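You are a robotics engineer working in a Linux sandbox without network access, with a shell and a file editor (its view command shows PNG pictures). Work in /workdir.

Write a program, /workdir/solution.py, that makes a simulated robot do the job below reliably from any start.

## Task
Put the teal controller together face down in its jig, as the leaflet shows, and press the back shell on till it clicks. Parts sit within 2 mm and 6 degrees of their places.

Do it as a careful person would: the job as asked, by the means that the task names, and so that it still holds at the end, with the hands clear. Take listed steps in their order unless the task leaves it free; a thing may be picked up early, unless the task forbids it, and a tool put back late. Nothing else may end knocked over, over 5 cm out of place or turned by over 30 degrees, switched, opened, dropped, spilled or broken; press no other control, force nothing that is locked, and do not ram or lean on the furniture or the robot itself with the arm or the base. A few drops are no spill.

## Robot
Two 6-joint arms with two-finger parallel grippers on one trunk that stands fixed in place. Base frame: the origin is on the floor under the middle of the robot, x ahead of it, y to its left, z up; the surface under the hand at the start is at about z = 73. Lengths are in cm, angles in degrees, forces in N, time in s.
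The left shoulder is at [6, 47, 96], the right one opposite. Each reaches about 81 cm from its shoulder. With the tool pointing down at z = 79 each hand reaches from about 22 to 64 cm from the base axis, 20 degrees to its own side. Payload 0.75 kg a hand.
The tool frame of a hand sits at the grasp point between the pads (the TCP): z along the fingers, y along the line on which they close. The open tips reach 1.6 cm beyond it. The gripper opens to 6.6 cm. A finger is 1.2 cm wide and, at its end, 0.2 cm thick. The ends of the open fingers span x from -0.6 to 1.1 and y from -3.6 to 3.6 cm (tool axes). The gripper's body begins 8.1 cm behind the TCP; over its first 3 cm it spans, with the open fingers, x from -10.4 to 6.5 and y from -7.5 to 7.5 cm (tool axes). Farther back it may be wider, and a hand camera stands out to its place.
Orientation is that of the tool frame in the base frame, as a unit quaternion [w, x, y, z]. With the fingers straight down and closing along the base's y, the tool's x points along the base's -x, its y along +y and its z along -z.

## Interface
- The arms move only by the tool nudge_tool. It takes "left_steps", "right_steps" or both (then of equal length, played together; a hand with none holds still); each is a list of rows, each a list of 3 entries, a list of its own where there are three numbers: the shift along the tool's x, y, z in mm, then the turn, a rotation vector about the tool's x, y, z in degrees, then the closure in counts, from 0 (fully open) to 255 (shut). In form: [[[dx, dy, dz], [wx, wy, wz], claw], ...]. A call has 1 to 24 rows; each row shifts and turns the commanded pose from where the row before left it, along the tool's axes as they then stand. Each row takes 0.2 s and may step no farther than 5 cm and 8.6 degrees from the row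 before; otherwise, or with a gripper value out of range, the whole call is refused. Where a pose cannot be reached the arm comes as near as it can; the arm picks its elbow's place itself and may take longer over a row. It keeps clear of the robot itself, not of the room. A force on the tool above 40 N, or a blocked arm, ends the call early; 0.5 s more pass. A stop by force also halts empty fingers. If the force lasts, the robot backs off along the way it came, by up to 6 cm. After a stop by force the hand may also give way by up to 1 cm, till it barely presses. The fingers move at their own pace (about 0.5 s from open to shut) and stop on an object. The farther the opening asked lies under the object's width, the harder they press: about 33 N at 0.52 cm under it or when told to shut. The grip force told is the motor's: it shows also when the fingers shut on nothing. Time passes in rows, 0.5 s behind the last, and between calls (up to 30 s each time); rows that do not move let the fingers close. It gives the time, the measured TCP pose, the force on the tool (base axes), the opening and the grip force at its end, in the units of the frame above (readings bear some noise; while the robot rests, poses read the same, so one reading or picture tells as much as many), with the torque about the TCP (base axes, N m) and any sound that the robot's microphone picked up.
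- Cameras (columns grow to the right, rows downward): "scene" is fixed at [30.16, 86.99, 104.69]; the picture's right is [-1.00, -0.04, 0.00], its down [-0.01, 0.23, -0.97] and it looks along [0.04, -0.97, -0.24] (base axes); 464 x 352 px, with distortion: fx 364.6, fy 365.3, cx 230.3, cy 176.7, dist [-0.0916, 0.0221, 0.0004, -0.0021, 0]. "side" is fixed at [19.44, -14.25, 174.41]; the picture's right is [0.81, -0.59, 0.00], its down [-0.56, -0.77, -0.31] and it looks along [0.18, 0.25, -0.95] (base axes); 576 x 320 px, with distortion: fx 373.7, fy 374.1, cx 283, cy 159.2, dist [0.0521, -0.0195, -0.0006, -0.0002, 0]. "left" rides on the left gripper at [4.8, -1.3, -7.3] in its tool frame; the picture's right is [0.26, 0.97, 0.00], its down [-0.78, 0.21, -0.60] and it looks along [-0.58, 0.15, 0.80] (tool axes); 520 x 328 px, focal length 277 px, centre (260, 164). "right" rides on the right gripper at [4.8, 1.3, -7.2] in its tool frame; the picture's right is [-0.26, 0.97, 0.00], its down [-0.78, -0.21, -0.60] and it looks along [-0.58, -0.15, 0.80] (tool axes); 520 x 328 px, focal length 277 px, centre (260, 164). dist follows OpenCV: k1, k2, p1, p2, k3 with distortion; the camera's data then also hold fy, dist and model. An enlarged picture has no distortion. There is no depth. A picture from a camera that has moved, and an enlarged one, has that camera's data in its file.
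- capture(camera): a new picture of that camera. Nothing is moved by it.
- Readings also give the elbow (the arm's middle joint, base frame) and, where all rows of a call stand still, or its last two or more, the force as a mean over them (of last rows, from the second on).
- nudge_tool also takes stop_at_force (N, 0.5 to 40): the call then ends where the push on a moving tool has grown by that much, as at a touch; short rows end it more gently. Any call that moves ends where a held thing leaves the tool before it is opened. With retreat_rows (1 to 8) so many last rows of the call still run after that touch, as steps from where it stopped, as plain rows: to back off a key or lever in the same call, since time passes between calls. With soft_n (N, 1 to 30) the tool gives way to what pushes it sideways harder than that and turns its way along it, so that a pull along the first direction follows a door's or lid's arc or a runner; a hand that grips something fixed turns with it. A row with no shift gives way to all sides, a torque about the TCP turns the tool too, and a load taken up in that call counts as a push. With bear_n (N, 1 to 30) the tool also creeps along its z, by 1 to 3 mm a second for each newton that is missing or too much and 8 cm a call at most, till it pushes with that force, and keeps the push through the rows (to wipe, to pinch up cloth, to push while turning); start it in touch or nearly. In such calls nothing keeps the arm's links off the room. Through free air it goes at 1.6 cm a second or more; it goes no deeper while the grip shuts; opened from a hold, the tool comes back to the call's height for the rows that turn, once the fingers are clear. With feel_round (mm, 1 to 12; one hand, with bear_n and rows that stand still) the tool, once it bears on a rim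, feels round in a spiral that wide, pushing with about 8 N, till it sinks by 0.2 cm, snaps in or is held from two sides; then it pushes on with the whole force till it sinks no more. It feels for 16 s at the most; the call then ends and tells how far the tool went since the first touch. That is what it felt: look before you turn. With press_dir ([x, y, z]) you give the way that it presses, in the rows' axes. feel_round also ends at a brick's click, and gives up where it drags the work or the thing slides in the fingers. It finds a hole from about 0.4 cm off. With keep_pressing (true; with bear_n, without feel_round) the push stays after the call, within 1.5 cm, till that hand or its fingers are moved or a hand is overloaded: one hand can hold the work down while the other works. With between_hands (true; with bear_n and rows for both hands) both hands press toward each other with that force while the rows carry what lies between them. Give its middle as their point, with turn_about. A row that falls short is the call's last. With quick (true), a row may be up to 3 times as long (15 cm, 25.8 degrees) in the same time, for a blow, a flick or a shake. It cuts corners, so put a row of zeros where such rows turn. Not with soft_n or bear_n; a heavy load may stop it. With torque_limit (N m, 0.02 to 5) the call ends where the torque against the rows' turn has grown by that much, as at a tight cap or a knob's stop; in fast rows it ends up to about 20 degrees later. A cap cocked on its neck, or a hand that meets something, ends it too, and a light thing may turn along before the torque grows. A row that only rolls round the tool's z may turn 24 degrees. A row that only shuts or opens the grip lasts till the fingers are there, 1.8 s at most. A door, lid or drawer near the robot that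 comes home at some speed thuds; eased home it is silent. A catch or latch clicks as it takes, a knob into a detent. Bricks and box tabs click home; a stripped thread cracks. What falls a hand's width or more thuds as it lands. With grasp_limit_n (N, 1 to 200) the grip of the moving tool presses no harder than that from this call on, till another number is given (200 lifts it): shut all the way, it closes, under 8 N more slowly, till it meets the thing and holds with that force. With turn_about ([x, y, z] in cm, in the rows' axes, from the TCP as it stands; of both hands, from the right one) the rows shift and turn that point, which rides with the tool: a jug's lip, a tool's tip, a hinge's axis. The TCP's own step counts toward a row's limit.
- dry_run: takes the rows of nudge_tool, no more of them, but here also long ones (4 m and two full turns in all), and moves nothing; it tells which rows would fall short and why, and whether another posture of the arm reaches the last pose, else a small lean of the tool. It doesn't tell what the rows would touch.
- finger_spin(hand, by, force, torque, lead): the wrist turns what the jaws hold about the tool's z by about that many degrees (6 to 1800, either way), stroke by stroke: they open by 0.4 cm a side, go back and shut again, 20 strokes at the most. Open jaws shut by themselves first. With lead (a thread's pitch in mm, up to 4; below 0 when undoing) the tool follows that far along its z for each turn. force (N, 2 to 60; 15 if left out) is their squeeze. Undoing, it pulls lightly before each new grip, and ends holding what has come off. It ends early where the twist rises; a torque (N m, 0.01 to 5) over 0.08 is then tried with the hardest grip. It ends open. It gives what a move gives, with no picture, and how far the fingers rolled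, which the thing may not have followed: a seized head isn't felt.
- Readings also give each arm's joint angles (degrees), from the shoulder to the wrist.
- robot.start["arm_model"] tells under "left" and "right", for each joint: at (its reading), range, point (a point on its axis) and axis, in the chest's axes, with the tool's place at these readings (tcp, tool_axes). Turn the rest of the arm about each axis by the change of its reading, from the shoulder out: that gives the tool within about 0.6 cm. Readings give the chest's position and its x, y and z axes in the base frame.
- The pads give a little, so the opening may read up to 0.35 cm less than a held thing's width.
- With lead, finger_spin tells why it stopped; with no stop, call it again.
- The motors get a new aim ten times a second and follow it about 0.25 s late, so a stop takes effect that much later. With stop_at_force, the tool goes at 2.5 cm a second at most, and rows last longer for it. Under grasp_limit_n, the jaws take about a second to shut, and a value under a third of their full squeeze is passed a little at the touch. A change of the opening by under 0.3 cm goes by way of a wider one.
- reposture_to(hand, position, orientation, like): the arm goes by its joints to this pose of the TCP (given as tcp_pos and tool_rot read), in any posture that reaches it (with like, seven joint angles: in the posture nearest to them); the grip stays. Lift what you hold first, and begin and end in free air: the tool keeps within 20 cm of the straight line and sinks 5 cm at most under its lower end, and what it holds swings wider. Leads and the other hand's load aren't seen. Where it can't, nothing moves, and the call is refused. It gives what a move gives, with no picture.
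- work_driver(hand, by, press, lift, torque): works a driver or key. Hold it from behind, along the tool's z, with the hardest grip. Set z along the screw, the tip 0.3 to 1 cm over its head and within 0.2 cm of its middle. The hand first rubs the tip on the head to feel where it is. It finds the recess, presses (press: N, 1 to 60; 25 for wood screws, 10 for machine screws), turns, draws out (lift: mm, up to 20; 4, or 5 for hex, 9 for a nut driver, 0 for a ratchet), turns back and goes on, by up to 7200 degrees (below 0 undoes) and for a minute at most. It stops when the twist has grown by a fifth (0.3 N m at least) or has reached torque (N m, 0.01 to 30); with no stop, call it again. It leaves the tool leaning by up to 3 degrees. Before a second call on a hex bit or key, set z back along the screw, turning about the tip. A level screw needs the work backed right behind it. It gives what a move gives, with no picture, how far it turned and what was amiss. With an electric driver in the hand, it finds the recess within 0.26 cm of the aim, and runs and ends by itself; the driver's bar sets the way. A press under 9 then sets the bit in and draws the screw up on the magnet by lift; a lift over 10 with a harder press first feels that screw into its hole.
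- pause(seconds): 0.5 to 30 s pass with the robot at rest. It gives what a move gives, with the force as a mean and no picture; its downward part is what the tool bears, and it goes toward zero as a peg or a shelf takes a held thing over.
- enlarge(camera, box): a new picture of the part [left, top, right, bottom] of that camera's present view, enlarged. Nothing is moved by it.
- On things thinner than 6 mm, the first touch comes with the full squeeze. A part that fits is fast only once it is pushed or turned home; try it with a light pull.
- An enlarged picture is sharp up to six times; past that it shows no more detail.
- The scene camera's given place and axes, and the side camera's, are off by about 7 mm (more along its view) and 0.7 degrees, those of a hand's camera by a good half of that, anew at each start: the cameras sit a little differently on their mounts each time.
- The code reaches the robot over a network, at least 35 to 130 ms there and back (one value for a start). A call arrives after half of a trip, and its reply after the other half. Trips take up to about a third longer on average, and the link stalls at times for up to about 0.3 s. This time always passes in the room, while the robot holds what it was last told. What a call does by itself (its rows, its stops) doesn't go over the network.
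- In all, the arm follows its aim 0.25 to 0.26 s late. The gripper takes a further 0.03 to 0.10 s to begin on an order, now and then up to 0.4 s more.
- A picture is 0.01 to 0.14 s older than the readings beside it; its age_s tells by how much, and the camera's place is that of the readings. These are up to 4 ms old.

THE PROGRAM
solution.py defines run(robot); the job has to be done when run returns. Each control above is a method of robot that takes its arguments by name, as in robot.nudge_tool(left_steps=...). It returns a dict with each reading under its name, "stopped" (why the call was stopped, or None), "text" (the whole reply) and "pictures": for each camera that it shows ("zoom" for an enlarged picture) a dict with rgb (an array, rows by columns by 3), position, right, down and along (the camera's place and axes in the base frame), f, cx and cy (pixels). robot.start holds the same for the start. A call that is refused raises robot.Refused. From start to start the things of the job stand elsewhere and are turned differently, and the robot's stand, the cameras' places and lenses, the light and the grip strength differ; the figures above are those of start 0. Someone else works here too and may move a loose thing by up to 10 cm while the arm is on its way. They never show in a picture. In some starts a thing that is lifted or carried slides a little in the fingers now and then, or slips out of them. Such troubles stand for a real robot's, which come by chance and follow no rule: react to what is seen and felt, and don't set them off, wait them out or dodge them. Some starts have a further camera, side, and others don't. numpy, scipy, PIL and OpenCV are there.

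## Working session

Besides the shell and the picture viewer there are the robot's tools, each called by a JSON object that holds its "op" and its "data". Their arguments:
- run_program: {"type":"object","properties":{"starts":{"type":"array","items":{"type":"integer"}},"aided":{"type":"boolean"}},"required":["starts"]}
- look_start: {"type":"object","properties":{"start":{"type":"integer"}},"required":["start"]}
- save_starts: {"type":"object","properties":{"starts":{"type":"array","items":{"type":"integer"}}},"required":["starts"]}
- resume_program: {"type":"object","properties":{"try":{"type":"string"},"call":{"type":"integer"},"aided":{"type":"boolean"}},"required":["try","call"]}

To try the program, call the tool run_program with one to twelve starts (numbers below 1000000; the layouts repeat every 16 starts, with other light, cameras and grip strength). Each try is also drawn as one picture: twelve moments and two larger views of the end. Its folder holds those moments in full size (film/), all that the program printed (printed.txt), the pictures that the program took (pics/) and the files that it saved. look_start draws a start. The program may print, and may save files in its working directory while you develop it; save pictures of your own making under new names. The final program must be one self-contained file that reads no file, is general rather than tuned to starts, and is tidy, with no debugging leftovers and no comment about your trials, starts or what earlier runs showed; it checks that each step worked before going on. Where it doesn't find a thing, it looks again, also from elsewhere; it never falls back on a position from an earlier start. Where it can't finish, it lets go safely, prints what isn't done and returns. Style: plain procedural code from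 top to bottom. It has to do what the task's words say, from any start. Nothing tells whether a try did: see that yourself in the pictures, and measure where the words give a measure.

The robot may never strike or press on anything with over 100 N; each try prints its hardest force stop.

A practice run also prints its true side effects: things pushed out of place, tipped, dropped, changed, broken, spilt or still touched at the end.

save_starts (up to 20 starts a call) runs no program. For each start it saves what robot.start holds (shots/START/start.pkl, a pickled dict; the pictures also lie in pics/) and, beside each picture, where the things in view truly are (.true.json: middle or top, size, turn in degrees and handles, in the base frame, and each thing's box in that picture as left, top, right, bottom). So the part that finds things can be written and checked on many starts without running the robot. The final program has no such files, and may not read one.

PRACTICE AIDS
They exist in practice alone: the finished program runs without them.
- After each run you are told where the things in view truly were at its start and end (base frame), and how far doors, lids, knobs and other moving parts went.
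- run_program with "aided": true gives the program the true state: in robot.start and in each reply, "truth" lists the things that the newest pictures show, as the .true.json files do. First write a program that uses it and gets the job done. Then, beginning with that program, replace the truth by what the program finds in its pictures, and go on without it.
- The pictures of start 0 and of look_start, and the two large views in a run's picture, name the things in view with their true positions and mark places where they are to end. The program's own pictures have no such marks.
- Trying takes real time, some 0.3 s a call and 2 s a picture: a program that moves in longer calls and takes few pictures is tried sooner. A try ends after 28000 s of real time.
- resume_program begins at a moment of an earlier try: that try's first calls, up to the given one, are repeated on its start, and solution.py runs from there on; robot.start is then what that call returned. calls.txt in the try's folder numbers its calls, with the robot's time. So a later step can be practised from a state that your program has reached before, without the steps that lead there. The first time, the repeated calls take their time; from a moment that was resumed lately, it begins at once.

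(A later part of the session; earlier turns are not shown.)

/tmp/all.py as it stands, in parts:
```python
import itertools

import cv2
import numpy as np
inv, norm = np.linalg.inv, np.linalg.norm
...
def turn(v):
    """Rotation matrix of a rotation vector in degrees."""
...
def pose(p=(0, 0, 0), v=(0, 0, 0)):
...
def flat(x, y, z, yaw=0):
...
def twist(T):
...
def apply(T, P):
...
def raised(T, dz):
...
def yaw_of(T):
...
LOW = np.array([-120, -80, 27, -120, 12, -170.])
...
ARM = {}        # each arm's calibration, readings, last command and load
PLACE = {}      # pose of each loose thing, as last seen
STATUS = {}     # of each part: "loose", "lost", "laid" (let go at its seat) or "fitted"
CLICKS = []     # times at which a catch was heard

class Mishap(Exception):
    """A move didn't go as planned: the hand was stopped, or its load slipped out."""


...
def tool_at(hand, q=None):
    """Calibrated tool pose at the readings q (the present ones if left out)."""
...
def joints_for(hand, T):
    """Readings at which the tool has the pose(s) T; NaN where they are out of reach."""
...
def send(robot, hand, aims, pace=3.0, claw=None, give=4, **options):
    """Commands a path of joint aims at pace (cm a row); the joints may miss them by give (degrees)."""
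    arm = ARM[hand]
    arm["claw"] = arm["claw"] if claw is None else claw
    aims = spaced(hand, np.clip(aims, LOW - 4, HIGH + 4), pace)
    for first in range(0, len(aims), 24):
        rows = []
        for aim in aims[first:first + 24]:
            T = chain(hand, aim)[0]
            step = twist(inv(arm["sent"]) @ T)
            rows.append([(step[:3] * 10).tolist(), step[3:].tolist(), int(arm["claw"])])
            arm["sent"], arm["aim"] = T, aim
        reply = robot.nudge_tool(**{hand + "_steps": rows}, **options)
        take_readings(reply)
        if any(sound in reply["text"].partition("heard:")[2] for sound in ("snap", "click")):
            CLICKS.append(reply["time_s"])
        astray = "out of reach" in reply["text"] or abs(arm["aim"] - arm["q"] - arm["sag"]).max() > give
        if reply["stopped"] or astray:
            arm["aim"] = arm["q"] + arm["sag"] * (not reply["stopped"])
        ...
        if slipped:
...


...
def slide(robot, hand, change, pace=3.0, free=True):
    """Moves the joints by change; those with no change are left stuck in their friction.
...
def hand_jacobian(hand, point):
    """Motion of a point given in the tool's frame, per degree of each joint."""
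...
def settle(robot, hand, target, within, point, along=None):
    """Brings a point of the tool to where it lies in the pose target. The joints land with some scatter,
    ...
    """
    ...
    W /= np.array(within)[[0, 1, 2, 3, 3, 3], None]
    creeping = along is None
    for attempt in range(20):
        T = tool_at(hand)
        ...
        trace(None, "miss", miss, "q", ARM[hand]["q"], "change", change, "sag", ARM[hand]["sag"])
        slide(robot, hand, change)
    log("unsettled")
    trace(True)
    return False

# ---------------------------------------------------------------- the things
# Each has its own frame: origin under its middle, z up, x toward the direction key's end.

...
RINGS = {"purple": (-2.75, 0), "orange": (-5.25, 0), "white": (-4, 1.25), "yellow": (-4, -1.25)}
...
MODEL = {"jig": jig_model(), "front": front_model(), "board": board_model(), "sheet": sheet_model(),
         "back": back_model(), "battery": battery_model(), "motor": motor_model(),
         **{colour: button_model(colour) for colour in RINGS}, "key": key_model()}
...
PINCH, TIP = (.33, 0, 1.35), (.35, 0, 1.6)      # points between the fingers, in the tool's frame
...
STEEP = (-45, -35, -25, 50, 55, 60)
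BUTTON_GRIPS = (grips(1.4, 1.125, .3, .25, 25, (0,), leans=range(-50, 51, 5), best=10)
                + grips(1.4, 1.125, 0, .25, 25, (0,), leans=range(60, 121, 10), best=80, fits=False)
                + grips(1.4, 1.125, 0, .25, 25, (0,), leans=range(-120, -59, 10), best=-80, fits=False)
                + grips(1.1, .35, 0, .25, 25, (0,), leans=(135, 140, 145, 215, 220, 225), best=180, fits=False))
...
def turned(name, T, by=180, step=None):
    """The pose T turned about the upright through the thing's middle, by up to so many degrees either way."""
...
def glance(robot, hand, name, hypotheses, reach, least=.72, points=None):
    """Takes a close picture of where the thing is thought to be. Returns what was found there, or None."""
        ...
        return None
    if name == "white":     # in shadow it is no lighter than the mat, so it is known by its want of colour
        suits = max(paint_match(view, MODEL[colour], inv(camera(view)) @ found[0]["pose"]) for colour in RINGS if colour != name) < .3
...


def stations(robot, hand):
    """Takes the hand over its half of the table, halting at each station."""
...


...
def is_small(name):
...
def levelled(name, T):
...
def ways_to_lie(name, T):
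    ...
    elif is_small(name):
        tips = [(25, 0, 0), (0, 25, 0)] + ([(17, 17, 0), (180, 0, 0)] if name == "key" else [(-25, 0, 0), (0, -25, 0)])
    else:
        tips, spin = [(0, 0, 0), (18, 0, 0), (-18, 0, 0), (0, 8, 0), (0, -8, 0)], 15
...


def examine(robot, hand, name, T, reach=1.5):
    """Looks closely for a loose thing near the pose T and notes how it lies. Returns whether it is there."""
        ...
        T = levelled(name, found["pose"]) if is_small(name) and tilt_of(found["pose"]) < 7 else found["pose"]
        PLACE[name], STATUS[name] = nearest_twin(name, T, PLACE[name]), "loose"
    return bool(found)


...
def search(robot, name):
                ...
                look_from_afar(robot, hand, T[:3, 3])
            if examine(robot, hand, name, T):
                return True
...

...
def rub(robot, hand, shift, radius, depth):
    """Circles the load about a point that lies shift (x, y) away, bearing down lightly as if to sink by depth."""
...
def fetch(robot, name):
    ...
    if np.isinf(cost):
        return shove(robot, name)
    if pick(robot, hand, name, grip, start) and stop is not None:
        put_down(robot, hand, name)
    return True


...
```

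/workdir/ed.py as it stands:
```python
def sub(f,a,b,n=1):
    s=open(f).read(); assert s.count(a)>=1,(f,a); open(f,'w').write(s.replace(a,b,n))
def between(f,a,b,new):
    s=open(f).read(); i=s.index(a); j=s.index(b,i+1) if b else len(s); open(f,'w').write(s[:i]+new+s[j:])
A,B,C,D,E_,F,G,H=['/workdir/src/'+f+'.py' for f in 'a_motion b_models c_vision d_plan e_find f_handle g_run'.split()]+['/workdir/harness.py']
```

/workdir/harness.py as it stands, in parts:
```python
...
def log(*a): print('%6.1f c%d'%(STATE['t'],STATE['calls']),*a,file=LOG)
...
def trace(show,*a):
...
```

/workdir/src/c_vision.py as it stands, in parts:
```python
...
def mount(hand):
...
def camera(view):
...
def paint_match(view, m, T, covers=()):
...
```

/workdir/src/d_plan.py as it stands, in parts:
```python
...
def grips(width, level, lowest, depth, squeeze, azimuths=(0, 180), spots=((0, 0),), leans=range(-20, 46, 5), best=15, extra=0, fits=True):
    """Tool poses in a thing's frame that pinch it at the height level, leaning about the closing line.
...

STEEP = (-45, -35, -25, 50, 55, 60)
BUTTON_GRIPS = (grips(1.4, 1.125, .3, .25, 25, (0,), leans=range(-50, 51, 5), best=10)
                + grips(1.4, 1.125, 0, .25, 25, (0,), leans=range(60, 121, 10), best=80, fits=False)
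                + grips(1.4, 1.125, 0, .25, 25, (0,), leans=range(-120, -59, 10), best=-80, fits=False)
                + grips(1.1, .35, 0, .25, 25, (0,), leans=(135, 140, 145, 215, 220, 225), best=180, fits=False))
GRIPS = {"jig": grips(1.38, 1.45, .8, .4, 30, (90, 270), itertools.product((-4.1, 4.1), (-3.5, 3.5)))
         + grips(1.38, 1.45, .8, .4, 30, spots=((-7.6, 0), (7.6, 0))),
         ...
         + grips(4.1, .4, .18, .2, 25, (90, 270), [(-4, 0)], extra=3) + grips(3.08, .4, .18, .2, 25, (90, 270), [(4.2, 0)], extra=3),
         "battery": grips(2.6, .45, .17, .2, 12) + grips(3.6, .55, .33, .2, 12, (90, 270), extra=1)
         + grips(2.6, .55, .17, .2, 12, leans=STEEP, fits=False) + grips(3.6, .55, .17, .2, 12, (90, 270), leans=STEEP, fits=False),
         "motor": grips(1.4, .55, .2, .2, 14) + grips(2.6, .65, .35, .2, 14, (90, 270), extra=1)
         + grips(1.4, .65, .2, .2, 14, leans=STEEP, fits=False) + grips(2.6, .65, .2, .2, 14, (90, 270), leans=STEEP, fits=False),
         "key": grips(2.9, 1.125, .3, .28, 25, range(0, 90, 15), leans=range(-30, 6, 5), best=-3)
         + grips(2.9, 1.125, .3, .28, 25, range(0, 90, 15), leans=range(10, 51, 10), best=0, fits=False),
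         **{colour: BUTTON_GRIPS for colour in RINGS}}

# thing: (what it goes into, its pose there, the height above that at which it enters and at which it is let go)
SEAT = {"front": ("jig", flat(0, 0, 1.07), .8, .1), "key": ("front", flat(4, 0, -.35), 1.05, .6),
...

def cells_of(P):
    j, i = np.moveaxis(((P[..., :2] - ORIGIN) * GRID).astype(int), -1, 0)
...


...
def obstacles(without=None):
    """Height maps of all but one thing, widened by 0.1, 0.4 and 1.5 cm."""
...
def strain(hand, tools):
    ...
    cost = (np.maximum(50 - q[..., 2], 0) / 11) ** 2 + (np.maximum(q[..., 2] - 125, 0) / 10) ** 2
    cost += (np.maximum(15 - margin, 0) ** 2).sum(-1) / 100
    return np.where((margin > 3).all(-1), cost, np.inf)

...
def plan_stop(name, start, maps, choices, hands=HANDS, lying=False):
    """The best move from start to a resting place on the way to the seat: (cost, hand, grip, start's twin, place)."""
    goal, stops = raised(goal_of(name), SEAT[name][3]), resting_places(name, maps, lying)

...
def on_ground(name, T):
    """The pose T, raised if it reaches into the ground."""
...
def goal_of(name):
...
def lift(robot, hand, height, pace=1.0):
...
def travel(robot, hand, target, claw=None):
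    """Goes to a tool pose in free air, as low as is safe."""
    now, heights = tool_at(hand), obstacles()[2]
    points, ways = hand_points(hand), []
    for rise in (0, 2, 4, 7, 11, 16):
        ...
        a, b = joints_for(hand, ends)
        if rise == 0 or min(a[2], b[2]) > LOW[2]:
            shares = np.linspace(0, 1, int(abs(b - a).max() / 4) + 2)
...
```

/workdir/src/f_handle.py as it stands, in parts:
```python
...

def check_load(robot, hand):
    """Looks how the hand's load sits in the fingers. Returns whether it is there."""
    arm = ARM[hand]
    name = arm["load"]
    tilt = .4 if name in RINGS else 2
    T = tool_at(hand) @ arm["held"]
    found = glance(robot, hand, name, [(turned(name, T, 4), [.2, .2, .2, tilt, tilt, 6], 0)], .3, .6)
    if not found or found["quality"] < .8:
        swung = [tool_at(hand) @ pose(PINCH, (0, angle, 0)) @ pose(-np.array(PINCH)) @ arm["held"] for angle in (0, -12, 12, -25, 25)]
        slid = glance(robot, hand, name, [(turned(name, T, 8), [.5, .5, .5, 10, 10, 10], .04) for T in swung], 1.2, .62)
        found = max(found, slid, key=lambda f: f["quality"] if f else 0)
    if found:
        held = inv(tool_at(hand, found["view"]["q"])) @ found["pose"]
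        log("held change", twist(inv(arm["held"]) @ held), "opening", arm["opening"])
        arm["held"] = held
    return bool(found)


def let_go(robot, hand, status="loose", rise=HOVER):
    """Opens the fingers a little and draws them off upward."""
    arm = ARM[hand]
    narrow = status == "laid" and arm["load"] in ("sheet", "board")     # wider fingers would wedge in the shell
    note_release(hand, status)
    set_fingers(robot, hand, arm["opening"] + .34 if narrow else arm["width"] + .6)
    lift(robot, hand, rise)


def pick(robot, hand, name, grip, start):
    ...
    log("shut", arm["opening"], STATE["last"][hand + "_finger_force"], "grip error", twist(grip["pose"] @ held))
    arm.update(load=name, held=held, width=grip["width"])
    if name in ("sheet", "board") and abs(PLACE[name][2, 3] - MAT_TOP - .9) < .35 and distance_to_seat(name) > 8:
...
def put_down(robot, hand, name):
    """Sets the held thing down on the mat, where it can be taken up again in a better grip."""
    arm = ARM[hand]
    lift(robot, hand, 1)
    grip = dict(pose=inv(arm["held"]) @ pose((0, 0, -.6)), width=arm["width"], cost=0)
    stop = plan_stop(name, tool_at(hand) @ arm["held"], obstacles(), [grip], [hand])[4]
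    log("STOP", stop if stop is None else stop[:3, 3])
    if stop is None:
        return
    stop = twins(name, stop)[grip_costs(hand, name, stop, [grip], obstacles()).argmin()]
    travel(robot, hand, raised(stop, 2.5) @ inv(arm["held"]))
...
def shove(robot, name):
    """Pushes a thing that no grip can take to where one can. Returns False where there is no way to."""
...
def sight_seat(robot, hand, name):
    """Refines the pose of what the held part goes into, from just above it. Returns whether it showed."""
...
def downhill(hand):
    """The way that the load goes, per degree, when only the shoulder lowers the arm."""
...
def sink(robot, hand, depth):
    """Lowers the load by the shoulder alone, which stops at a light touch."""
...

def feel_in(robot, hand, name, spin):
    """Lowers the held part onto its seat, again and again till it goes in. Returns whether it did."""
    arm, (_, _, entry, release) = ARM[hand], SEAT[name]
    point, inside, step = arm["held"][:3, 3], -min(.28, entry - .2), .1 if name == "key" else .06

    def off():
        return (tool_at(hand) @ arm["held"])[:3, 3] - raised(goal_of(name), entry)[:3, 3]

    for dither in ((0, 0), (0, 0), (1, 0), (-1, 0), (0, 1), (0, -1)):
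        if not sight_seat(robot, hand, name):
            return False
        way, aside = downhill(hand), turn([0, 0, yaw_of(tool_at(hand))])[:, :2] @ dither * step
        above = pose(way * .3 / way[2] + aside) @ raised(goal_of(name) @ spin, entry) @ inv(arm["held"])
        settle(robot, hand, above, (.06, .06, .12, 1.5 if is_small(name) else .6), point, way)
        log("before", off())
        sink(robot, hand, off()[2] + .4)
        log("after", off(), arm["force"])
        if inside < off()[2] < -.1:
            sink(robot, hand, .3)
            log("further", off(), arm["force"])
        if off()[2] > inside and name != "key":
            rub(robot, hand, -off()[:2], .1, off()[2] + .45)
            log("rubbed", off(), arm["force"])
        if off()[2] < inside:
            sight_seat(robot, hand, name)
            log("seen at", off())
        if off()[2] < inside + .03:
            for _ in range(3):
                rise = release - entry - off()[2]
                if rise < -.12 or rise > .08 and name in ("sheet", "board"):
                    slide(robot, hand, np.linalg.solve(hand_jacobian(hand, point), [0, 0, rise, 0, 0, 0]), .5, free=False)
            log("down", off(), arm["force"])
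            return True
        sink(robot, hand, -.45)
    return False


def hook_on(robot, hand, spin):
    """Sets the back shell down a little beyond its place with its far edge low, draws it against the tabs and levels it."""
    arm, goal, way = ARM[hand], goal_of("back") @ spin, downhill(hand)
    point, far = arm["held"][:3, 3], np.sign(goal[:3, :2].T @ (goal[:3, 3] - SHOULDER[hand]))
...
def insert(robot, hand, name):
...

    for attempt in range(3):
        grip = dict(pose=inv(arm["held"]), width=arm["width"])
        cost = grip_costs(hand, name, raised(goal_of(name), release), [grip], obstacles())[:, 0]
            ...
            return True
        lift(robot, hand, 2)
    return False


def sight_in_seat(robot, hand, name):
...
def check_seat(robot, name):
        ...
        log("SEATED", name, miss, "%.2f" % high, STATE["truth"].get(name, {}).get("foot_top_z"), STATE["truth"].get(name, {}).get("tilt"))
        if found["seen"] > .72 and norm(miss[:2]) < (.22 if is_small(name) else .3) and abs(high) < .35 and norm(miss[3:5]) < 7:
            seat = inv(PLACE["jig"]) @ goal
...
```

View /workdir/v/a.png

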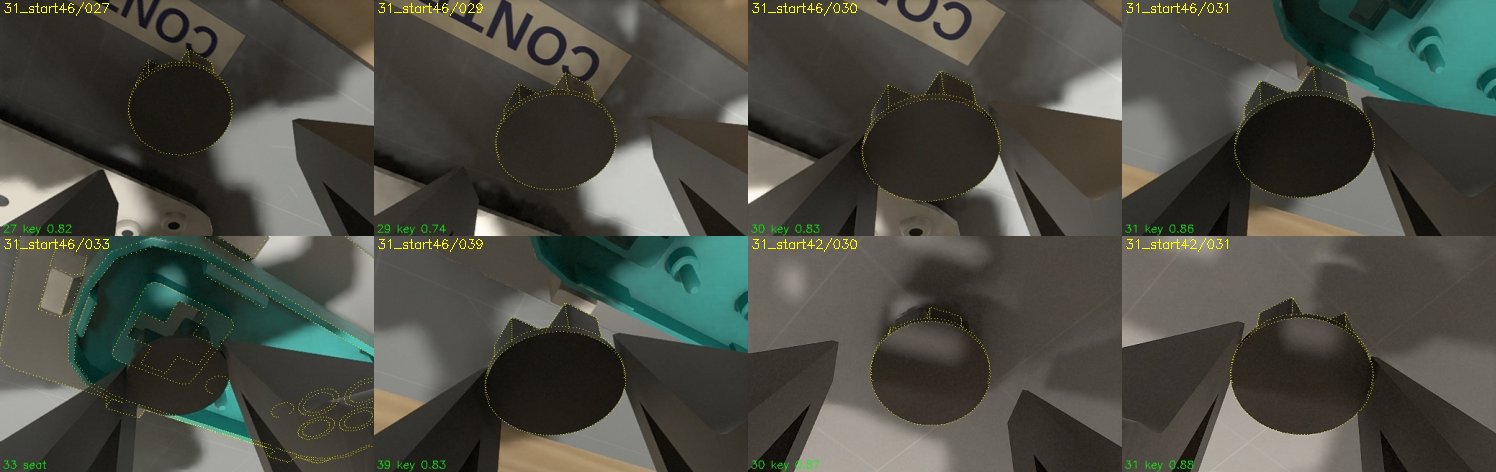

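```bash
cd /workdir; rm -rf src_bak2; cp -r src src_bak2; cat > /tmp/e1.py <<'E'
from ed import *
# sounds
sub(A,'''        if any(sound in reply["text"].partition("heard:")[2] for sound in ("snap", "click")):
            CLICKS.append(reply["time_s"])
''','''        for sound in re.findall("snap|click|pop", reply["text"].partition("heard:")[2]):
            CLICKS[:] = [] if sound == "pop" else CLICKS + [reply["time_s"]]
''')
sub(A,"import itertools\n","import itertools\nimport re\n")
sub(A,"CLICKS = []     # times at which a catch was heard","CLICKS = []     # times at which a catch was heard to take, since one last popped open")
# blocked while settling
sub(A,'''    creeping = along is None
    for attempt in range(20):''','''    creeping, sag = along is None, ARM[hand]["sag"]
    for attempt in range(20):''')
sub(A,'''        slide(robot, hand, change)
    log("unsettled")''','''        slide(robot, hand, change)
        if abs(ARM[hand]["sag"] - sag).max() > 1.5:     # no joint sags that much more: the hand has met something
            log("BLOCKED", ARM[hand]["sag"] - sag, miss)
            trace(True)
            ARM[hand].update(sag=sag, troubled=True)
            raise Mishap
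    log("unsettled")''')
# limits
sub(D,'''    cost += (np.maximum(15 - margin, 0) ** 2).sum(-1) / 100
    return np.where((margin > 3).all(-1), cost, np.inf)''','''    cost += (np.maximum(15 - margin, 0) ** 2 / 100 + np.maximum(6 - margin, 0) ** 2 / 2).sum(-1)
    return np.where((margin > 0).all(-1), cost, np.inf)''')
sub(D,'''    now, heights = tool_at(hand), obstacles()[2]
''','''    if np.isnan(joints_for(hand, target)).any():
        raise Mishap
    now, heights = tool_at(hand), obstacles()[2]
''')
sub(D,"if rise == 0 or min(a[2], b[2]) > LOW[2]:","if rise == 0 or a[2] > LOW[2] < b[2]:")
sub(A,'''"""A move didn't go as planned: the hand was stopped, or its load slipped out."""''','''"""A move didn't go as planned: it was out of reach, the hand was stopped, or its load slipped out."""''')
# grips
between(D,'BUTTON_GRIPS = (','GRIPS = {"jig"','''

def button_grips():
    return (grips(1.4, 1.125, .3, .25, 25, (0,), leans=range(-50, 51, 5), best=10)
            + grips(1.4, 1.125, 0, .25, 25, (0,), leans=range(60, 121, 10), best=80, fits=False)
            + grips(1.4, 1.125, 0, .25, 25, (0,), leans=range(-120, -59, 10), best=-80, fits=False)
            + grips(1.1, .35, 0, .25, 25, (0,), leans=(135, 140, 145, 215, 220, 225), best=180, fits=False))


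''')
sub(D,'STEEP = (-45, -35, -25, 50, 55, 60)\n\n\n','')
sub(D,'GRIPS = {"jig"','STEEP = (-45, -35, -25, 50, 55, 60)\nGRIPS = {"jig"')
sub(D,"colour: BUTTON_GRIPS for","colour: button_grips() for")
sub(D,"grips(3.6, .55, .33, .2, 12, (90, 270), extra=1)","grips(3.6, .65, .45, .2, 12, (90, 270), extra=6)")
sub(D,"grips(2.6, .65, .35, .2, 14, (90, 270), extra=1)","grips(2.6, .8, .5, .2, 14, (90, 270), extra=6)")
sub(D,"grips(3.6, .55, .17, .2, 12, (90, 270), leans=STEEP, fits=False)","grips(3.6, .55, .17, .2, 12, (90, 270), leans=ANY, fits=False)")
sub(D,"grips(2.6, .65, .2, .2, 14, (90, 270), leans=STEEP, fits=False)","grips(2.6, .55, .2, .2, 14, (90, 270), leans=ANY, fits=False)")
sub(D,'STEEP = (-45, -35, -25, 50, 55, 60)\n','STEEP, ANY = (-45, -35, -25, 50, 55, 60), range(-60, 61, 10)\n')
between(D,'# thing: (what it goes into','def cells_of','''# part: (what it goes into, its pose there, and the heights above that at which it enters, is surely in and is let go)
SEAT = {"front": ("jig", flat(0, 0, 1.07), .8, .5, .1), "key": ("front", flat(4, 0, -.35), 1.05, .7, .55),
        **{colour: ("front", flat(x, y, -.35), 1.05, .65, .52) for colour, (x, y) in RINGS.items()},
        "sheet": ("front", flat(0, 0, .85), 1.05, .77, .66), "board": ("front", flat(0, 0, 1.2), .7, .42, .42),
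        "battery": ("board", flat(-4, 0, .16), .4, .15, .08), "motor": ("board", flat(4.2, 0, .16), .4, .15, .08),
        "back": ("front", flat(0, 0, 1.1), .4, .2, .2)}


''')
sub(D,"SEAT[name][3]","SEAT[name][4]",9)
# finding
between(E_,'    if name == "white":     # in shadow','def stations','''    best = dict(found[0], view=view)
    if name in RINGS:       # glare and shadow may take a button's colour away, but they give it no other
        plain = all(paint_match(view, MODEL[other], inv(camera(view)) @ best["pose"]) < .3 for other in RINGS if other not in (name, "white"))
        suits = plain if name == "white" else best["paint"] > 0 or plain and best["seen"] > .78 and STATUS[name] != "lost"
    else:
        suits = best["paint"] > 0 or best["seen"] > .78
    return best if suits or name == ARM[hand]["load"] else None


''')
sub(E_,'''[(17, 17, 0), (180, 0, 0)] if name == "key" else [(-25, 0, 0), (0, -25, 0)])''','''[(17, 17, 0), (180, 0, 0)] if name == "key" else [(-25, 0, 0), (0, -25, 0)])
        tips += [(90, 0, 0)] * (name == "motor")''')
sub(E_,'def examine(robot, hand, name, T, reach=1.5):','def examine(robot, hand, name, T, reach=1.5, least=.7):')
sub(E_,'''    if found:
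        T = levelled(name''','''    if found and found["quality"] > least:
        T = levelled(name''')
sub(E_,'''PLACE[name]), "loose"
    return bool(found)''','''PLACE[name]), "loose"
        return True
    return False''')
sub(E_,"            if examine(robot, hand, name, T):","            if examine(robot, hand, name, T, least=.82 - .05 * attempt):")
# handling
between(F,'def check_load','def let_go','''def check_load(robot, hand):
    """Looks how the hand's load sits in the fingers, and notes that. Returns whether it showed there."""
    arm = ARM[hand]
    name, tool = arm["load"], tool_at(hand)
    pinched = apply(inv(arm["gripped"]), PINCH)

    def look(angles, slack, reach):
        poses = [tool @ pose(PINCH, (0, angle, 0)) @ pose(-np.array(PINCH)) @ arm["held"] for angle in angles]
        found = glance(robot, hand, name, [(turned(name, T, 4), slack, .04 * (len(poses) > 1)) for T in poses], reach, .6)
        return found if found and abs(apply(inv(tool) @ found["pose"], pinched)[1]) < .35 else None

    tilt = .4 if name in RINGS or name == "motor" else 2
    found = look([0], [.2, .2, .2, tilt, tilt, 6], .3)
    if not found or found["quality"] < .8 and not is_small(name):
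        found = max(found, look([0, -13, 13, -26, 26, -40, 40], [.5, .5, .5, 6, 6, 10], 1.2), key=lambda f: f["quality"] if f else 0)
    if found:
        held = inv(tool_at(hand, found["view"]["q"])) @ found["pose"]
        if is_small(name):      # a picture tells the distance of a small thing less well than the grip did
            ray = (PINCH - mount(hand)[:3, 3]) / norm(PINCH - mount(hand)[:3, 3])
            held = pose(-ray * np.clip(.7 * ray @ (apply(held, pinched) - PINCH), -.2, .2)) @ held
        log("held change", twist(inv(arm["held"]) @ held), "opening", arm["opening"])
        arm["held"] = held
    return bool(found)


''')
sub(F,'arm.update(load=name, held=held, width=grip["width"])','arm.update(load=name, held=held, gripped=held, width=grip["width"])')
sub(F,'@ pose((0, 0, -.6)), width','@ pose((0, 0, -1)), width')
sub(F,'''    if stop is None:
        return
''','''    stop = on_ground(name, PLACE[name]) if stop is None else stop
''')
sub(F,'''"""Sets the held thing down on the mat, where it can be taken up again in a better grip."""''','''"""Sets the held thing down where it can be taken up again in a better grip, or else where it was taken from."""''')
between(F,'def feel_in','def hook_on','''def feel_in(robot, hand, name, spin):
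    """Lowers the held part onto its seat, again and again till it goes in. Returns whether it did."""
    arm, (_, _, entry, inside, release) = ARM[hand], SEAT[name]
    point = arm["held"][:3, 3]

    def off():
        return (tool_at(hand) @ arm["held"] - goal_of(name))[:3, 3]

    def move_to(height, centring):
        shift = np.r_[-centring * off()[:2], height - off()[2], 0, 0, 0]
        slide(robot, hand, np.linalg.solve(hand_jacobian(hand, point), shift), .5, free=False)

    for dither in ((0, 0), (0, 0), (.12, 0), (-.12, 0), (0, .07), (0, -.07)):
        if not sight_seat(robot, hand, name):
            return False
        way, aside = downhill(hand), turn([0, 0, yaw_of(tool_at(hand))])[:, :2] @ dither
        above = pose(way * .3 / way[2] + aside) @ raised(goal_of(name) @ spin, entry) @ inv(arm["held"])
        settle(robot, hand, above, (.06, .06, .12, 1.5 if is_small(name) else .6), point, way)
        log("before", off() - [0, 0, entry])
        sink(robot, hand, off()[2] - entry + .4)
        log("after", off() - [0, 0, entry], arm["force"])
        if off()[2] > entry - .12 and name != "key":
            rub(robot, hand, -off()[:2], .1, off()[2] - entry + .45)
            log("rubbed", off() - [0, 0, entry], arm["force"])
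        for _ in range(2):
            if inside - .03 < off()[2] < entry - .1:
                move_to(min(release, inside - .15), .7)
                log("further", off() - [0, 0, entry], arm["force"])
        if off()[2] < inside and sight_seat(robot, hand, name) and off()[2] < inside + .05 and norm(off()[:2]) < .35:
            log("seen at", off() - [0, 0, entry])
            for _ in range(3):
                if off()[2] > release + .12 or off()[2] < release - .08 and name in ("sheet", "board"):
                    move_to(release, 0)
            log("down", off() - [0, 0, entry], arm["force"])
            return True
        sink(robot, hand, off()[2] - entry - .35)
    return False


''')
sub(F,"arm, (_, _, entry, release) = ARM[hand], SEAT[name]\n\n    def tool","arm, (_, _, entry, _, release), tries = ARM[hand], SEAT[name], 0\n\n    def tool")
sub(F,"    for attempt in range(3):\n        grip = dict","    for _ in range(3):\n        grip = dict")
sub(F,'''        lift(robot, hand, 2)
    return False''','''        lift(robot, hand, 2)
        if name in RINGS or name == "motor":    # it may have swung in the fingers, which pictures hardly show
            break
    return False''')
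sub(F,"(_, _, entry, _, release), tries = ARM[hand], SEAT[name], 0","(_, _, entry, _, release) = ARM[hand], SEAT[name]")
sub(F,"norm(miss[3:5]) < 7:","norm(miss[3:5]) < 4 + 3 * (name == \"back\"):")
sub(G,'''        return shove(robot, name)
''','''        return shove(robot, name)
    grip["cost"] += .5      # so that another try, if one is needed, goes a little otherwise
''')
E
python3 /tmp/e1.py && ./chk.sh && cat t4.py | head -30
```

```text
undefined set()
unused set()
from t5 import *
for s in map(int,sys.argv[1:]) if sys.argv[1:] else range(16):
    setup(s); t=time.time(); jig=PLACE['jig']
    import builtins; g=plan_move.__globals__; msg=[]; g['log']=lambda *a: msg.append(a[1:])
    h=handier_place()
    out=f'{s} jig {jig[:2,3]} {yaw_of(jig):.0f} gain {msg[0][0]:.0f} {msg[0][1]} {msg[0][2]:.0f} {time.time()-t:.1f}s: '
    if h is not None:
        m=best_move('jig',jig,h,obstacles('jig'),GRIPS['jig']); out+=f'DRAG {m[0]:.1f}{m[1][0]} '; PLACE['jig']=h
    for n in SEAT:
        c,h,g,T,stop=plan_move(n)
        if not np.isfinite(c):
            p=plan_shove(n); out+=f'SHOVE {p[0]:.1f} {p[1]} '
            if p[1]:
                out+=f'{(p[4]-PLACE[n])[:2,3]} lean {tilt_of(p[2]@DOWN):.0f} '; PLACE[n]=p[4]; c,h,g,T,stop=plan_move(n)
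        lean=np.degrees(np.arcsin(g['pose'][2,0]))
        out+=f"{n[:3]} {c:.0f}{h[0].upper()}{lean:.0f}{'x' if abs(g['pose'][0,1])>.9 and n!='key' else ''}{'*' if stop is not None else ''} "
        PLACE[n]=goal_of(n)
    print(out,'%.0fs'%(time.time()-t))
```

```bash
cd /workdir; sed -i 's/    setup(s); t=time.time()/    setup(s); ROOM.pop("home",0); t=time.time()/; s/    out=f.{s} jig {jig\[:2,3\]}.*/    out=f"{s} {jig[:2,3].round()} "/' t4.py; (python3 t4.py 0 1 2 3 4 5 6 7 > /tmp/a.txt &  python3 t4.py 8 9 10 11 12 13 14 15 > /tmp/b.txt; wait); cat /tmp/a.txt /tmp/b.txt
```

```text
0 [47.  4.] fro 0L15 key 1L-15 pur 0L10 ora 0L15 whi 0L10 yel 0L10 she 0L15 boa 1R30 bat 4R15* mot 0R25 bac 1R25  5s
1 [58. 23.] fro 0L15 key 0L-10 pur 0L10 ora 0L10 whi 0L10 yel 0L10 she 0L15 boa 7L45x bat 4R20* mot 0L15 bac 4L-15  5s
2 [57. -6.] DRAG 0.4r fro 5L15* key 4L-5* pur 3R30 ora 5L10* whi 6L15* yel 1R20 she 0R25 boa 0R25 bat 5R15* mot 2R20 bac 0R25  9s
3 [52. -6.] fro 6L20* key 0R-10 pur 2L35 ora 2L30 whi 5L50 yel 1R20 she 0R25 boa 0R25 bat 8R35x mot 0R20 bac 0R25  4s
4 [47. -6.] fro 2L35 key 2R-20 pur 1L25 ora 1L20 whi 1L25 yel 1L30 she 0R15 boa 0R15 bat 0R20 mot 0R10 bac 0R15  3s
5 [47. -6.] fro 5L20* key 2R-20 pur 1L25 ora 1L20 whi 0R20 yel 1L30 she 0R15 boa 0R15 bat 1L25 mot 1R5 bac 0R15  3s
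6 [53.  7.] fro 1L20 key 2L-20 pur 0L15 ora 0L10 whi 0L15 yel 11R45* she 0L25 boa 16R15x* bat 4R15* mot 6R15* bac 4R15*  8s
7 [ 47. -11.] fro 4L15* key 1R-15 pur 0R10 ora 2L30 whi 0R10 yel 0R15 she 0R15 boa 0R15 bat 0R15 mot 0R15 bac 0R15  4s
8 [54. -8.] fro 5L15* key 6L-15* pur 3R25 ora 1R30 whi 3R35 yel 7R40 she 1R25 boa 1R25 bat 8L15* mot 1R20 bac 1R25  9s
9 [47. -6.] fro 2L35 key 4L-5* pur 1L25 ora 0R20 whi 0R20 yel 1L30 she 0R15 boa 0R15 bat 0R20 mot 0R10 bac 0R15  5s
10 [55. -8.] DRAG 0.3r SHOVE 8.4 left [-5.64 -2.05] lean 30 fro 7L20* key 4L-5* pur 5L45 ora 1R20 whi 1R20 yel 0R15 she 0R20 boa 0R20 bat 5L15* mot 0R10 bac 0R20  7s
11 [57. -6.] DRAG 0.4r fro 7L15* key 3R-25 pur 3R20 ora 5L10* whi 8L10* yel 8R40 she 0R20 boa 1R25 bat 1R30 mot 0R10 bac 0R20  7s
12 [46.  4.] fro 0L20 key 10R40* pur 0L10 ora 1L20 whi 0L10 yel 0L10 she 0L20 boa 1R25 bat 2R40 mot 1R15 bac 1R25  4s
13 [ 52. -11.] fro 6L30* key 0R-5 pur 3R30 ora 4R40 whi 5R45 yel 4L10* she 0R15 boa 0R15 bat 0R20 mot 0R20 bac 0R15  5s
14 [52. -1.] fro 4L35 key 5L-5* pur 1L30 ora 1L20 whi 1L25 yel 1L25 she 2R30 boa 2R30 bat 5R15* mot 15R45* bac 2R30  6s
15 [52. -1.] fro 3L40 key 1R-15 pur 1L25 ora 1L20 whi 1L25 yel 1L25 she 2R30 boa 2R30 bat 5R15* mot 1R25 bac 2R25  3s
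```

{"op": "run_program", "data": {"starts": [48,49,52,69,55,56,57,59,60,61], "aided": true}}

```text
start 48: the program ran to its end; ended at 756 s after 500 calls; force stops 0; side effects: none; picture: runs/032_start48/film.png
truly, at the start (base frame, cm): controller jig middle [47.0, 4.0, 74.5], turned -90.0 degrees; front shell middle [44.4, 31.7, 74.5], turned 12.0 degrees; orange pad button middle [35.9, -4.3, 74.2], turned -67.0 degrees; white pad button middle [31.4, 29.3, 74.2], turned 97.0 degrees; purple pad button middle [28.7, -2.8, 74.2], turned 150.0 degrees; yellow pad button middle [34.7, 34.8, 74.2], turned -3.0 degrees; direction key middle [29.8, 6.6, 74.2], turned 160.0 degrees; rubber key sheet middle [35.5, 6.0, 74.7], turned -94.0 degrees; main board middle [52.5, -15.5, 74.8], turned -97.0 degrees; pouch battery middle [47.5, -29.1, 74.0], turned 110.0 degrees; vibration motor middle [42.6, -21.5, 74.1], turned 112.0 degrees; back shell middle [31.0, -19.7, 74.5], turned -66.0 degrees; project mat middle [43.0, 4.0, 73.7], turned -90.0 degrees; controller leaflet middle [71.7, 10.6, 86.3], turned -93.0 degrees
truly, at the end (base frame, cm): controller jig middle [47.0, 4.1, 74.5], turned -90.0 degrees; front shell middle [46.9, 4.1, 75.6], turned -90.0 degrees; direction key middle [46.9, 0.1, 74.9], turned 90.0 degrees; rubber key sheet middle [46.9, 4.1, 75.8], turned -90.0 degrees; main board middle [46.8, 4.1, 76.3], turned -90.0 degrees; pouch battery middle [46.8, 8.1, 76.6], turned -90.0 degrees; vibration motor middle [46.8, -0.2, 76.7], turned -90.0 degrees; back shell middle [46.9, 4.1, 76.7], turned -89.0 degrees
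The controller is put together and its back shell has clicked home.

start 49: the program ran to its end; ended at 701 s after 490 calls; force stops 0; side effects: none; picture: runs/032_start49/film.png
truly, at the start (base frame, cm): controller jig middle [57.6, 23.3, 74.5], turned -83.0 degrees; front shell middle [58.8, 44.4, 74.5], turned -95.0 degrees; orange pad button middle [33.7, 29.0, 74.2], turned -47.0 degrees; white pad button middle [32.9, 16.0, 74.2], turned -56.0 degrees; purple pad button middle [48.2, 34.0, 74.2], turned 85.0 degrees; yellow pad button middle [44.1, 34.2, 74.2], turned -111.0 degrees; direction key middle [46.6, 21.6, 74.2], turned 85.0 degrees; rubber key sheet middle [40.5, 21.0, 74.7], turned -94.0 degrees; main board middle [57.5, -0.5, 74.8], turned -97.0 degrees; pouch battery middle [50.0, -13.4, 74.0], turned 87.0 degrees; vibration motor middle [42.7, 9.7, 74.1], turned -14.0 degrees; back shell middle [40.9, -5.8, 74.5], turned 120.0 degrees; project mat middle [48.0, 19.0, 73.7], turned -90.0 degrees; controller leaflet middle [77.4, 27.2, 86.3], turned -93.0 degrees
truly, at the end (base frame, cm): controller jig middle [57.6, 23.3, 74.5], turned -82.0 degrees; front shell middle [57.6, 23.2, 75.6], turned -82.0 degrees; orange pad button middle [57.0, 28.4, 74.9], turned 131.0 degrees; white pad button middle [58.3, 27.3, 74.9], turned -151.0 degrees; direction key middle [58.2, 19.3, 74.9], turned 98.0 degrees; rubber key sheet middle [57.6, 23.3, 75.8], turned -82.0 degrees; main board middle [57.6, 23.3, 76.3], turned -83.0 degrees; pouch battery middle [57.0, 27.2, 76.6], turned -83.0 degrees; vibration motor middle [58.1, 19.1, 76.7], turned -83.0 degrees; back shell middle [57.6, 23.2, 76.7], turned 97.0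 degrees; project mat middle [48.0, 19.0, 73.7], turned -90.0 degrees
The controller is put together and its back shell has clicked home.

start 52: the program ran to its end; ended at 703 s after 466 calls; force stops 0; side effects: none; picture: runs/032_start52/film.png
truly, at the start (base frame, cm): controller jig middle [47.0, -6.0, 74.5], turned -90.0 degrees; front shell middle [44.0, 8.9, 74.5], turned 4.0 degrees; orange pad button middle [38.2, 25.4, 74.2], turned -31.0 degrees; white pad button middle [31.8, 26.8, 74.2], turned -180.0 degrees; purple pad button middle [28.7, -3.7, 74.2], turned -15.0 degrees; yellow pad button middle [34.7, 18.2, 74.2], turned -51.0 degrees; direction key middle [32.6, 10.1, 74.2], turned -94.0 degrees; rubber key sheet middle [35.5, -4.0, 74.7], turned -94.0 degrees; main board middle [52.5, -25.5, 74.8], turned -97.0 degrees; pouch battery middle [46.8, -38.3, 74.0], turned -2.0 degrees; vibration motor middle [51.3, -36.6, 74.1], turned 57.0 degrees; back shell middle [30.6, -26.0, 74.5], turned 124.0 degrees; project mat middle [43.0, -6.0, 73.7], turned -90.0 degrees; controller leaflet middle [69.6, -0.2, 86.3], turned -90.0 degrees
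truly, at the end (base frame, cm): controller jig middle [47.0, -6.0, 74.5], turned -90.0 degrees; front shell middle [46.9, -6.1, 75.6], turned -90.0 degrees; orange pad button middle [46.9, -0.8, 74.9], turned 161.0 degrees; white pad button middle [48.2, -2.1, 74.9], turned 83.0 degrees; purple pad button middle [46.9, -3.4, 74.9], turned 40.0 degrees; yellow pad button middle [45.6, -2.0, 74.9], turned -158.0 degrees; direction key middle [46.9, -10.1, 74.9], turned -90.0 degrees; rubber key sheet middle [46.8, -6.2, 75.8], turned -90.0 degrees; main board middle [46.9, -6.1, 76.3], turned -89.0 degrees; pouch battery middle [46.8, -2.1, 76.6], turned -89.0 degrees; vibration motor middle [46.9, -10.3, 76.7], turned -89.0 degrees; back shell middle [46.9, -6.1, 76.7], turned 90.0 degrees
The controller is put together and its back shell has clicked home.

start 69: the program ran to its end; ended at 900 s after 608 calls; force stops 0; side effects: none; picture: runs/032_start69/film.png
truly, at the start (base frame, cm): controller jig middle [47.0, -6.0, 74.5], turned -90.0 degrees; front shell middle [53.9, 21.8, 74.5], turned 165.0 degrees; orange pad button middle [32.7, 19.4, 74.2], turned 132.0 degrees; white pad button middle [27.2, 4.1, 74.2], turned 15.0 degrees; purple pad button middle [36.7, 28.3, 74.2], turned -26.0 degrees; yellow pad button middle [41.8, 19.1, 74.2], turned 15.0 degrees; direction key middle [55.5, -7.8, 74.2], turned -166.0 degrees; rubber key sheet middle [35.5, -4.0, 74.7], turned -94.0 degrees; main board middle [52.5, -25.5, 74.8], turned -97.0 degrees; pouch battery middle [30.9, 9.1, 74.0], turned -125.0 degrees; vibration motor middle [44.7, -20.4, 74.1], turned -146.0 degrees; back shell middle [32.9, -33.5, 74.5], turned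 -108.0 degrees; project mat middle [43.0, -6.0, 73.7], turned -90.0 degrees; controller leaflet middle [70.1, -10.0, 86.3], turned -91.0 degrees
truly, at the end (base frame, cm): controller jig middle [47.0, -6.0, 74.5], turned -90.0 degrees; front shell middle [47.0, -6.1, 75.6], turned -90.0 degrees; orange pad button middle [47.0, -0.8, 74.9], turned -35.0 degrees; white pad button middle [48.2, -2.0, 74.9], turned 3.0 degrees; purple pad button middle [47.0, -3.4, 74.9], turned 161.0 degrees; yellow pad button middle [45.7, -2.1, 74.9], turned 155.0 degrees; direction key middle [47.1, -10.1, 74.9], turned -180.0 degrees; rubber key sheet middle [47.0, -6.1, 75.8], turned -91.0 degrees; main board middle [47.0, -6.2, 76.3], turned -89.0 degrees; pouch battery middle [47.0, -2.2, 76.6], turned -89.0 degrees; vibration motor middle [47.1, -10.4, 76.7], turned -89.0 degrees; back shell middle [47.0, -6.1, 76.7], turned 90.0 degrees
The controller is put together and its back shell has clicked home.

start 55: the program ran to its end; ended at 776 s after 536 calls; force stops 0; side effects: none; picture: runs/032_start55/film.png
truly, at the start (base frame, cm): controller jig middle [47.0, -11.0, 74.5], turned -90.0 degrees; front shell middle [34.2, 23.2, 74.5], turned -49.0 degrees; orange pad button middle [44.0, 12.5, 74.2], turned 53.0 degrees; white pad button middle [29.5, -12.8, 74.2], turned -178.0 degrees; purple pad button middle [39.2, -17.5, 74.2], turned 168.0 degrees; yellow pad button middle [40.6, 1.4, 74.2], turned 24.0 degrees; direction key middle [32.4, 8.9, 74.2], turned 47.0 degrees; rubber key sheet middle [35.5, -9.0, 74.7], turned -94.0 degrees; main board middle [52.5, -30.5, 74.8], turned -97.0 degrees; pouch battery middle [42.9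, -40.6, 74.0], turned -34.0 degrees; vibration motor middle [28.6, -31.6, 74.1], turned -152.0 degrees; back shell middle [41.3, -29.1, 74.5], turned -95.0 degrees; project mat middle [43.0, -11.0, 73.7], turned -90.0 degrees; controller leaflet middle [72.6, -12.1, 86.3], turned -94.0 degrees
truly, at the end (base frame, cm): controller jig middle [47.0, -11.0, 74.5], turned -90.0 degrees; front shell middle [47.0, -11.1, 75.6], turned -90.0 degrees; purple pad button middle [47.0, -8.3, 74.9], turned -153.0 degrees; yellow pad button middle [45.7, -7.1, 74.9], turned 14.0 degrees; direction key middle [47.0, -15.1, 74.9], turned 90.0 degrees; rubber key sheet middle [47.0, -11.1, 75.8], turned -91.0 degrees; main board middle [47.0, -11.1, 76.3], turned -91.0 degrees; pouch battery middle [47.1, -7.2, 76.6], turned -91.0 degrees; vibration motor middle [46.9, -15.3, 76.7], turned -91.0 degrees; back shell middle [47.0, -11.1, 76.7], turned -90.0 degrees; project mat middle [43.0, -11.0, 73.7], turned -90.0 degrees
The controller is put together and its back shell has clicked home.

start 56: the program ran to its end; ended at 967 s after 642 calls; force stops 0; side effects: none; picture: runs/032_start56/film.png
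truly, at the start (base frame, cm): controller jig middle [54.2, -7.6, 74.5], turned 94.0 degrees; front shell middle [51.4, 22.8, 74.5], turned 41.0 degrees; orange pad button middle [46.1, -3.9, 74.2], turned -81.0 degrees; white pad button middle [34.5, 13.7, 74.2], turned 157.0 degrees; purple pad button middle [36.2, -19.7, 74.2], turned -44.0 degrees; yellow pad button middle [61.5, -4.5, 74.2], turned 95.0 degrees; direction key middle [55.4, 9.9, 74.2], turned 92.0 degrees; rubber key sheet middle [40.5, -4.0, 74.7], turned -94.0 degrees; main board middle [57.5, -25.5, 74.8], turned -97.0 degrees; pouch battery middle [50.2, 8.9, 74.0], turned 163.0 degrees; vibration motor middle [36.7, -14.8, 74.1], turned -57.0 degrees; back shell middle [37.2, -31.3, 74.5], turned -142.0 degrees; project mat middle [48.0, -6.0, 73.7], turned -90.0 degrees
truly, at the end (base frame, cm): controller jig middle [54.2, -7.6, 74.5], turned 94.0 degrees; front shell middle [54.2, -7.6, 75.6], turned -86.0 degrees; orange pad button middle [53.9, -2.3, 74.9], turned -163.0 degrees; white pad button middle [55.2, -3.5, 74.9], turned 117.0 degrees; direction key middle [54.5, -11.6, 74.9], turned 94.0 degrees; rubber key sheet middle [54.2, -7.6, 75.8], turned -86.0 degrees; main board middle [54.2, -7.6, 76.3], turned -86.0 degrees; pouch battery middle [53.9, -3.6, 76.6], turned -86.0 degrees; vibration motor middle [54.5, -11.8, 76.7], turned -86.0 degrees; back shell middle [54.2, -7.6, 76.7], turned 94.0 degrees
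The controller is put together and its back shell has clicked home.

start 57: the program ran to its end; ended at 924 s after 642 calls; force stops 0; side effects: none; picture: runs/032_start57/film.png
truly, at the start (base frame, cm): controller jig middle [47.0, -6.0, 74.5], turned -90.0 degrees; front shell middle [53.1, 17.1, 74.5], turned -77.0 degrees; orange pad button middle [31.1, 4.8, 74.2], turned 148.0 degrees; white pad button middle [27.4, -7.7, 74.2], turned -57.0 degrees; purple pad button middle [39.9, 15.6, 74.2], turned -122.0 degrees; yellow pad button middle [45.8, 7.7, 74.2], turned 35.0 degrees; direction key middle [28.9, 21.0, 74.2], turned -177.0 degrees; rubber key sheet middle [35.5, -4.0, 74.7], turned -94.0 degrees; main board middle [52.5, -25.5, 74.8], turned -97.0 degrees; pouch battery middle [44.4, -26.6, 74.0], turned -20.0 degrees; vibration motor middle [34.0, -14.7, 74.1], turned -150.0 degrees; back shell middle [33.3, -33.7, 74.5], turned 35.0 degrees; project mat middle [43.0, -6.0, 73.7], turned -90.0 degrees; controller leaflet middle [73.0, -3.9, 86.3], turned -85.0 degrees
truly, at the end (base frame, cm): controller jig middle [47.0, -6.0, 74.5], turned -90.0 degrees; front shell middle [47.0, -6.0, 75.6], turned -90.0 degrees; orange pad button middle [47.0, -0.7, 74.9], turned -120.0 degrees; white pad button middle [48.3, -1.9, 74.9], turned -140.0 degrees; purple pad button middle [47.0, -3.2, 74.9], turned 118.0 degrees; direction key middle [47.0, -9.9, 74.9], turned 90.0 degrees; rubber key sheet middle [47.0, -6.0, 75.8], turned -90.0 degrees; main board middle [47.0, -6.0, 76.3], turned -91.0 degrees; pouch battery middle [47.0, -2.0, 76.6], turned -91.0 degrees; vibration motor middle [46.9, -10.3, 76.7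], turned -91.0 degrees; back shell middle [47.0, -6.0, 76.7], turned -90.0 degrees
The controller is put together and its back shell has clicked home.

start 59: the program ran to its end; ended at 1080 s after 740 calls; force stops 0; side effects: none; picture: runs/032_start59/film.png
truly, at the start (base frame, cm): controller jig middle [57.0, -6.0, 74.5], turned -90.0 degrees; front shell middle [54.9, 23.4, 74.5], turned 102.0 degrees; orange pad button middle [39.4, 20.6, 74.2], turned -97.0 degrees; white pad button middle [44.3, 24.3, 74.2], turned 74.0 degrees; purple pad button middle [40.7, -6.8, 74.2], turned 171.0 degrees; yellow pad button middle [66.9, -12.8, 74.2], turned 106.0 degrees; direction key middle [45.6, 5.5, 74.2], turned 6.0 degrees; rubber key sheet middle [45.5, -4.0, 74.7], turned -94.0 degrees; main board middle [62.5, -25.5, 74.8], turned -97.0 degrees; pouch battery middle [38.5, -16.8, 74.0], turned -49.0 degrees; vibration motor middle [44.7, -35.4, 74.1], turned 46.0 degrees; back shell middle [44.9, -28.5, 74.5], turned -177.0 degrees; project mat middle [53.0, -6.0, 73.7], turned -90.0 degrees
truly, at the end (base frame, cm): controller jig middle [53.7, -7.6, 74.5], turned -106.0 degrees; front shell middle [53.6, -7.6, 75.6], turned -106.0 degrees; orange pad button middle [55.1, -2.5, 74.9], turned 19.0 degrees; white pad button middle [55.9, -4.1, 74.9], turned 139.0 degrees; yellow pad button middle [53.5, -3.4, 74.9], turned 84.0 degrees; direction key middle [52.5, -11.5, 74.9], turned -16.0 degrees; rubber key sheet middle [53.5, -7.7, 75.8], turned -106.0 degrees; main board middle [53.6, -7.7, 76.3], turned -105.0 degrees; pouch battery middle [54.5, -3.9, 76.6], turned -105.0 degrees; vibration motor middle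 [52.4, -11.8, 76.7], turned -105.0 degrees; back shell middle [53.6, -7.6, 76.7], turned 74.0 degrees
The controller is put together and its back shell has clicked home.

start 60: the program ran to its end; ended at 954 s after 658 calls; force stops 0; side effects: none; picture: runs/032_start60/film.png
truly, at the start (base frame, cm): controller jig middle [46.3, 4.2, 74.5], turned -102.0 degrees; front shell middle [44.8, 25.2, 74.5], turned 101.0 degrees; orange pad button middle [27.8, -11.8, 74.2], turned -142.0 degrees; white pad button middle [37.2, 13.3, 74.2], turned -153.0 degrees; purple pad button middle [52.2, 17.9, 74.2], turned 13.0 degrees; yellow pad button middle [30.2, 17.2, 74.2], turned -177.0 degrees; direction key middle [55.8, 0.2, 74.2], turned -23.0 degrees; rubber key sheet middle [35.5, -4.0, 74.7], turned -94.0 degrees; main board middle [52.5, -25.5, 74.8], turned -97.0 degrees; pouch battery middle [51.3, -35.5, 74.0], turned -118.0 degrees; vibration motor middle [35.2, -15.3, 74.1], turned -108.0 degrees; back shell middle [33.7, -30.0, 74.5], turned -162.0 degrees; project mat middle [43.0, -6.0, 73.7], turned -90.0 degrees; controller leaflet middle [72.3, 3.9, 86.3], turned -87.0 degrees
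truly, at the end (base frame, cm): controller jig middle [46.2, 4.3, 74.5], turned -102.0 degrees; front shell middle [46.1, 4.3, 75.6], turned -102.0 degrees; orange pad button middle [47.2, 9.5, 74.9], turned 178.0 degrees; white pad button middle [48.2, 8.0, 74.9], turned 95.0 degrees; purple pad button middle [46.7, 7.0, 74.9], turned 34.0 degrees; yellow pad button middle [45.7, 8.5, 74.9], turned 78.0 degrees; direction key middle [45.3, 0.5, 74.9], turned -102.0 degrees; rubber key sheet middle [46.1, 4.4, 75.8], turned -102.0 degrees; main board middle [46.1, 4.4, 76.3], turned -101.0 degrees; pouch battery middle [46.9, 8.2, 76.6], turned -102.0 degrees; vibration motor middle [45.2, 0.3, 76.7], turned -101.0 degrees; back shell middle [46.1, 4.3, 76.7], turned 78.0 degrees
The controller is put together and its back shell has clicked home.

start 61: the program ran to its end; ended at 946 s after 621 calls; force stops 0; side effects: none; picture: runs/032_start61/film.png
truly, at the start (base frame, cm): controller jig middle [52.0, -11.0, 74.5], turned -90.0 degrees; front shell middle [57.5, 8.0, 74.5], turned -84.0 degrees; orange pad button middle [42.0, 12.3, 74.2], turned 21.0 degrees; white pad button middle [32.3, 17.8, 74.2], turned -54.0 degrees; purple pad button middle [32.4, 12.9, 74.2], turned 43.0 degrees; yellow pad button middle [44.3, 17.9, 74.2], turned -122.0 degrees; direction key middle [31.5, 3.4, 74.0], turned -101.0 degrees; rubber key sheet middle [40.5, -9.0, 74.7], turned -94.0 degrees; main board middle [57.5, -30.5, 74.8], turned -97.0 degrees; pouch battery middle [52.5, -40.6, 74.0], turned 158.0 degrees; vibration motor middle [44.7, -42.3, 74.1], turned 116.0 degrees; back shell middle [34.8, -33.6, 74.5], turned 87.0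 degrees; project mat middle [48.0, -11.0, 73.7], turned -90.0 degrees
truly, at the end (base frame, cm): controller jig middle [51.9, -11.0, 74.5], turned -90.0 degrees; front shell middle [51.9, -11.0, 75.6], turned -90.0 degrees; orange pad button middle [51.9, -5.7, 74.9], turned 46.0 degrees; direction key middle [51.9, -15.1, 74.9], turned -90.0 degrees; rubber key sheet middle [51.8, -11.0, 75.8], turned -90.0 degrees; main board middle [51.9, -11.1, 76.3], turned -90.0 degrees; pouch battery middle [51.8, -7.1, 76.6], turned -90.0 degrees; vibration motor middle [51.9, -15.3, 76.7], turned -90.0 degrees; back shell middle [51.9, -11.0, 76.7], turned -90.0 degrees; project mat middle [48.0, -11.0, 73.7], turned -90.0 degrees
The controller is put together and its back shell has clicked home.
```

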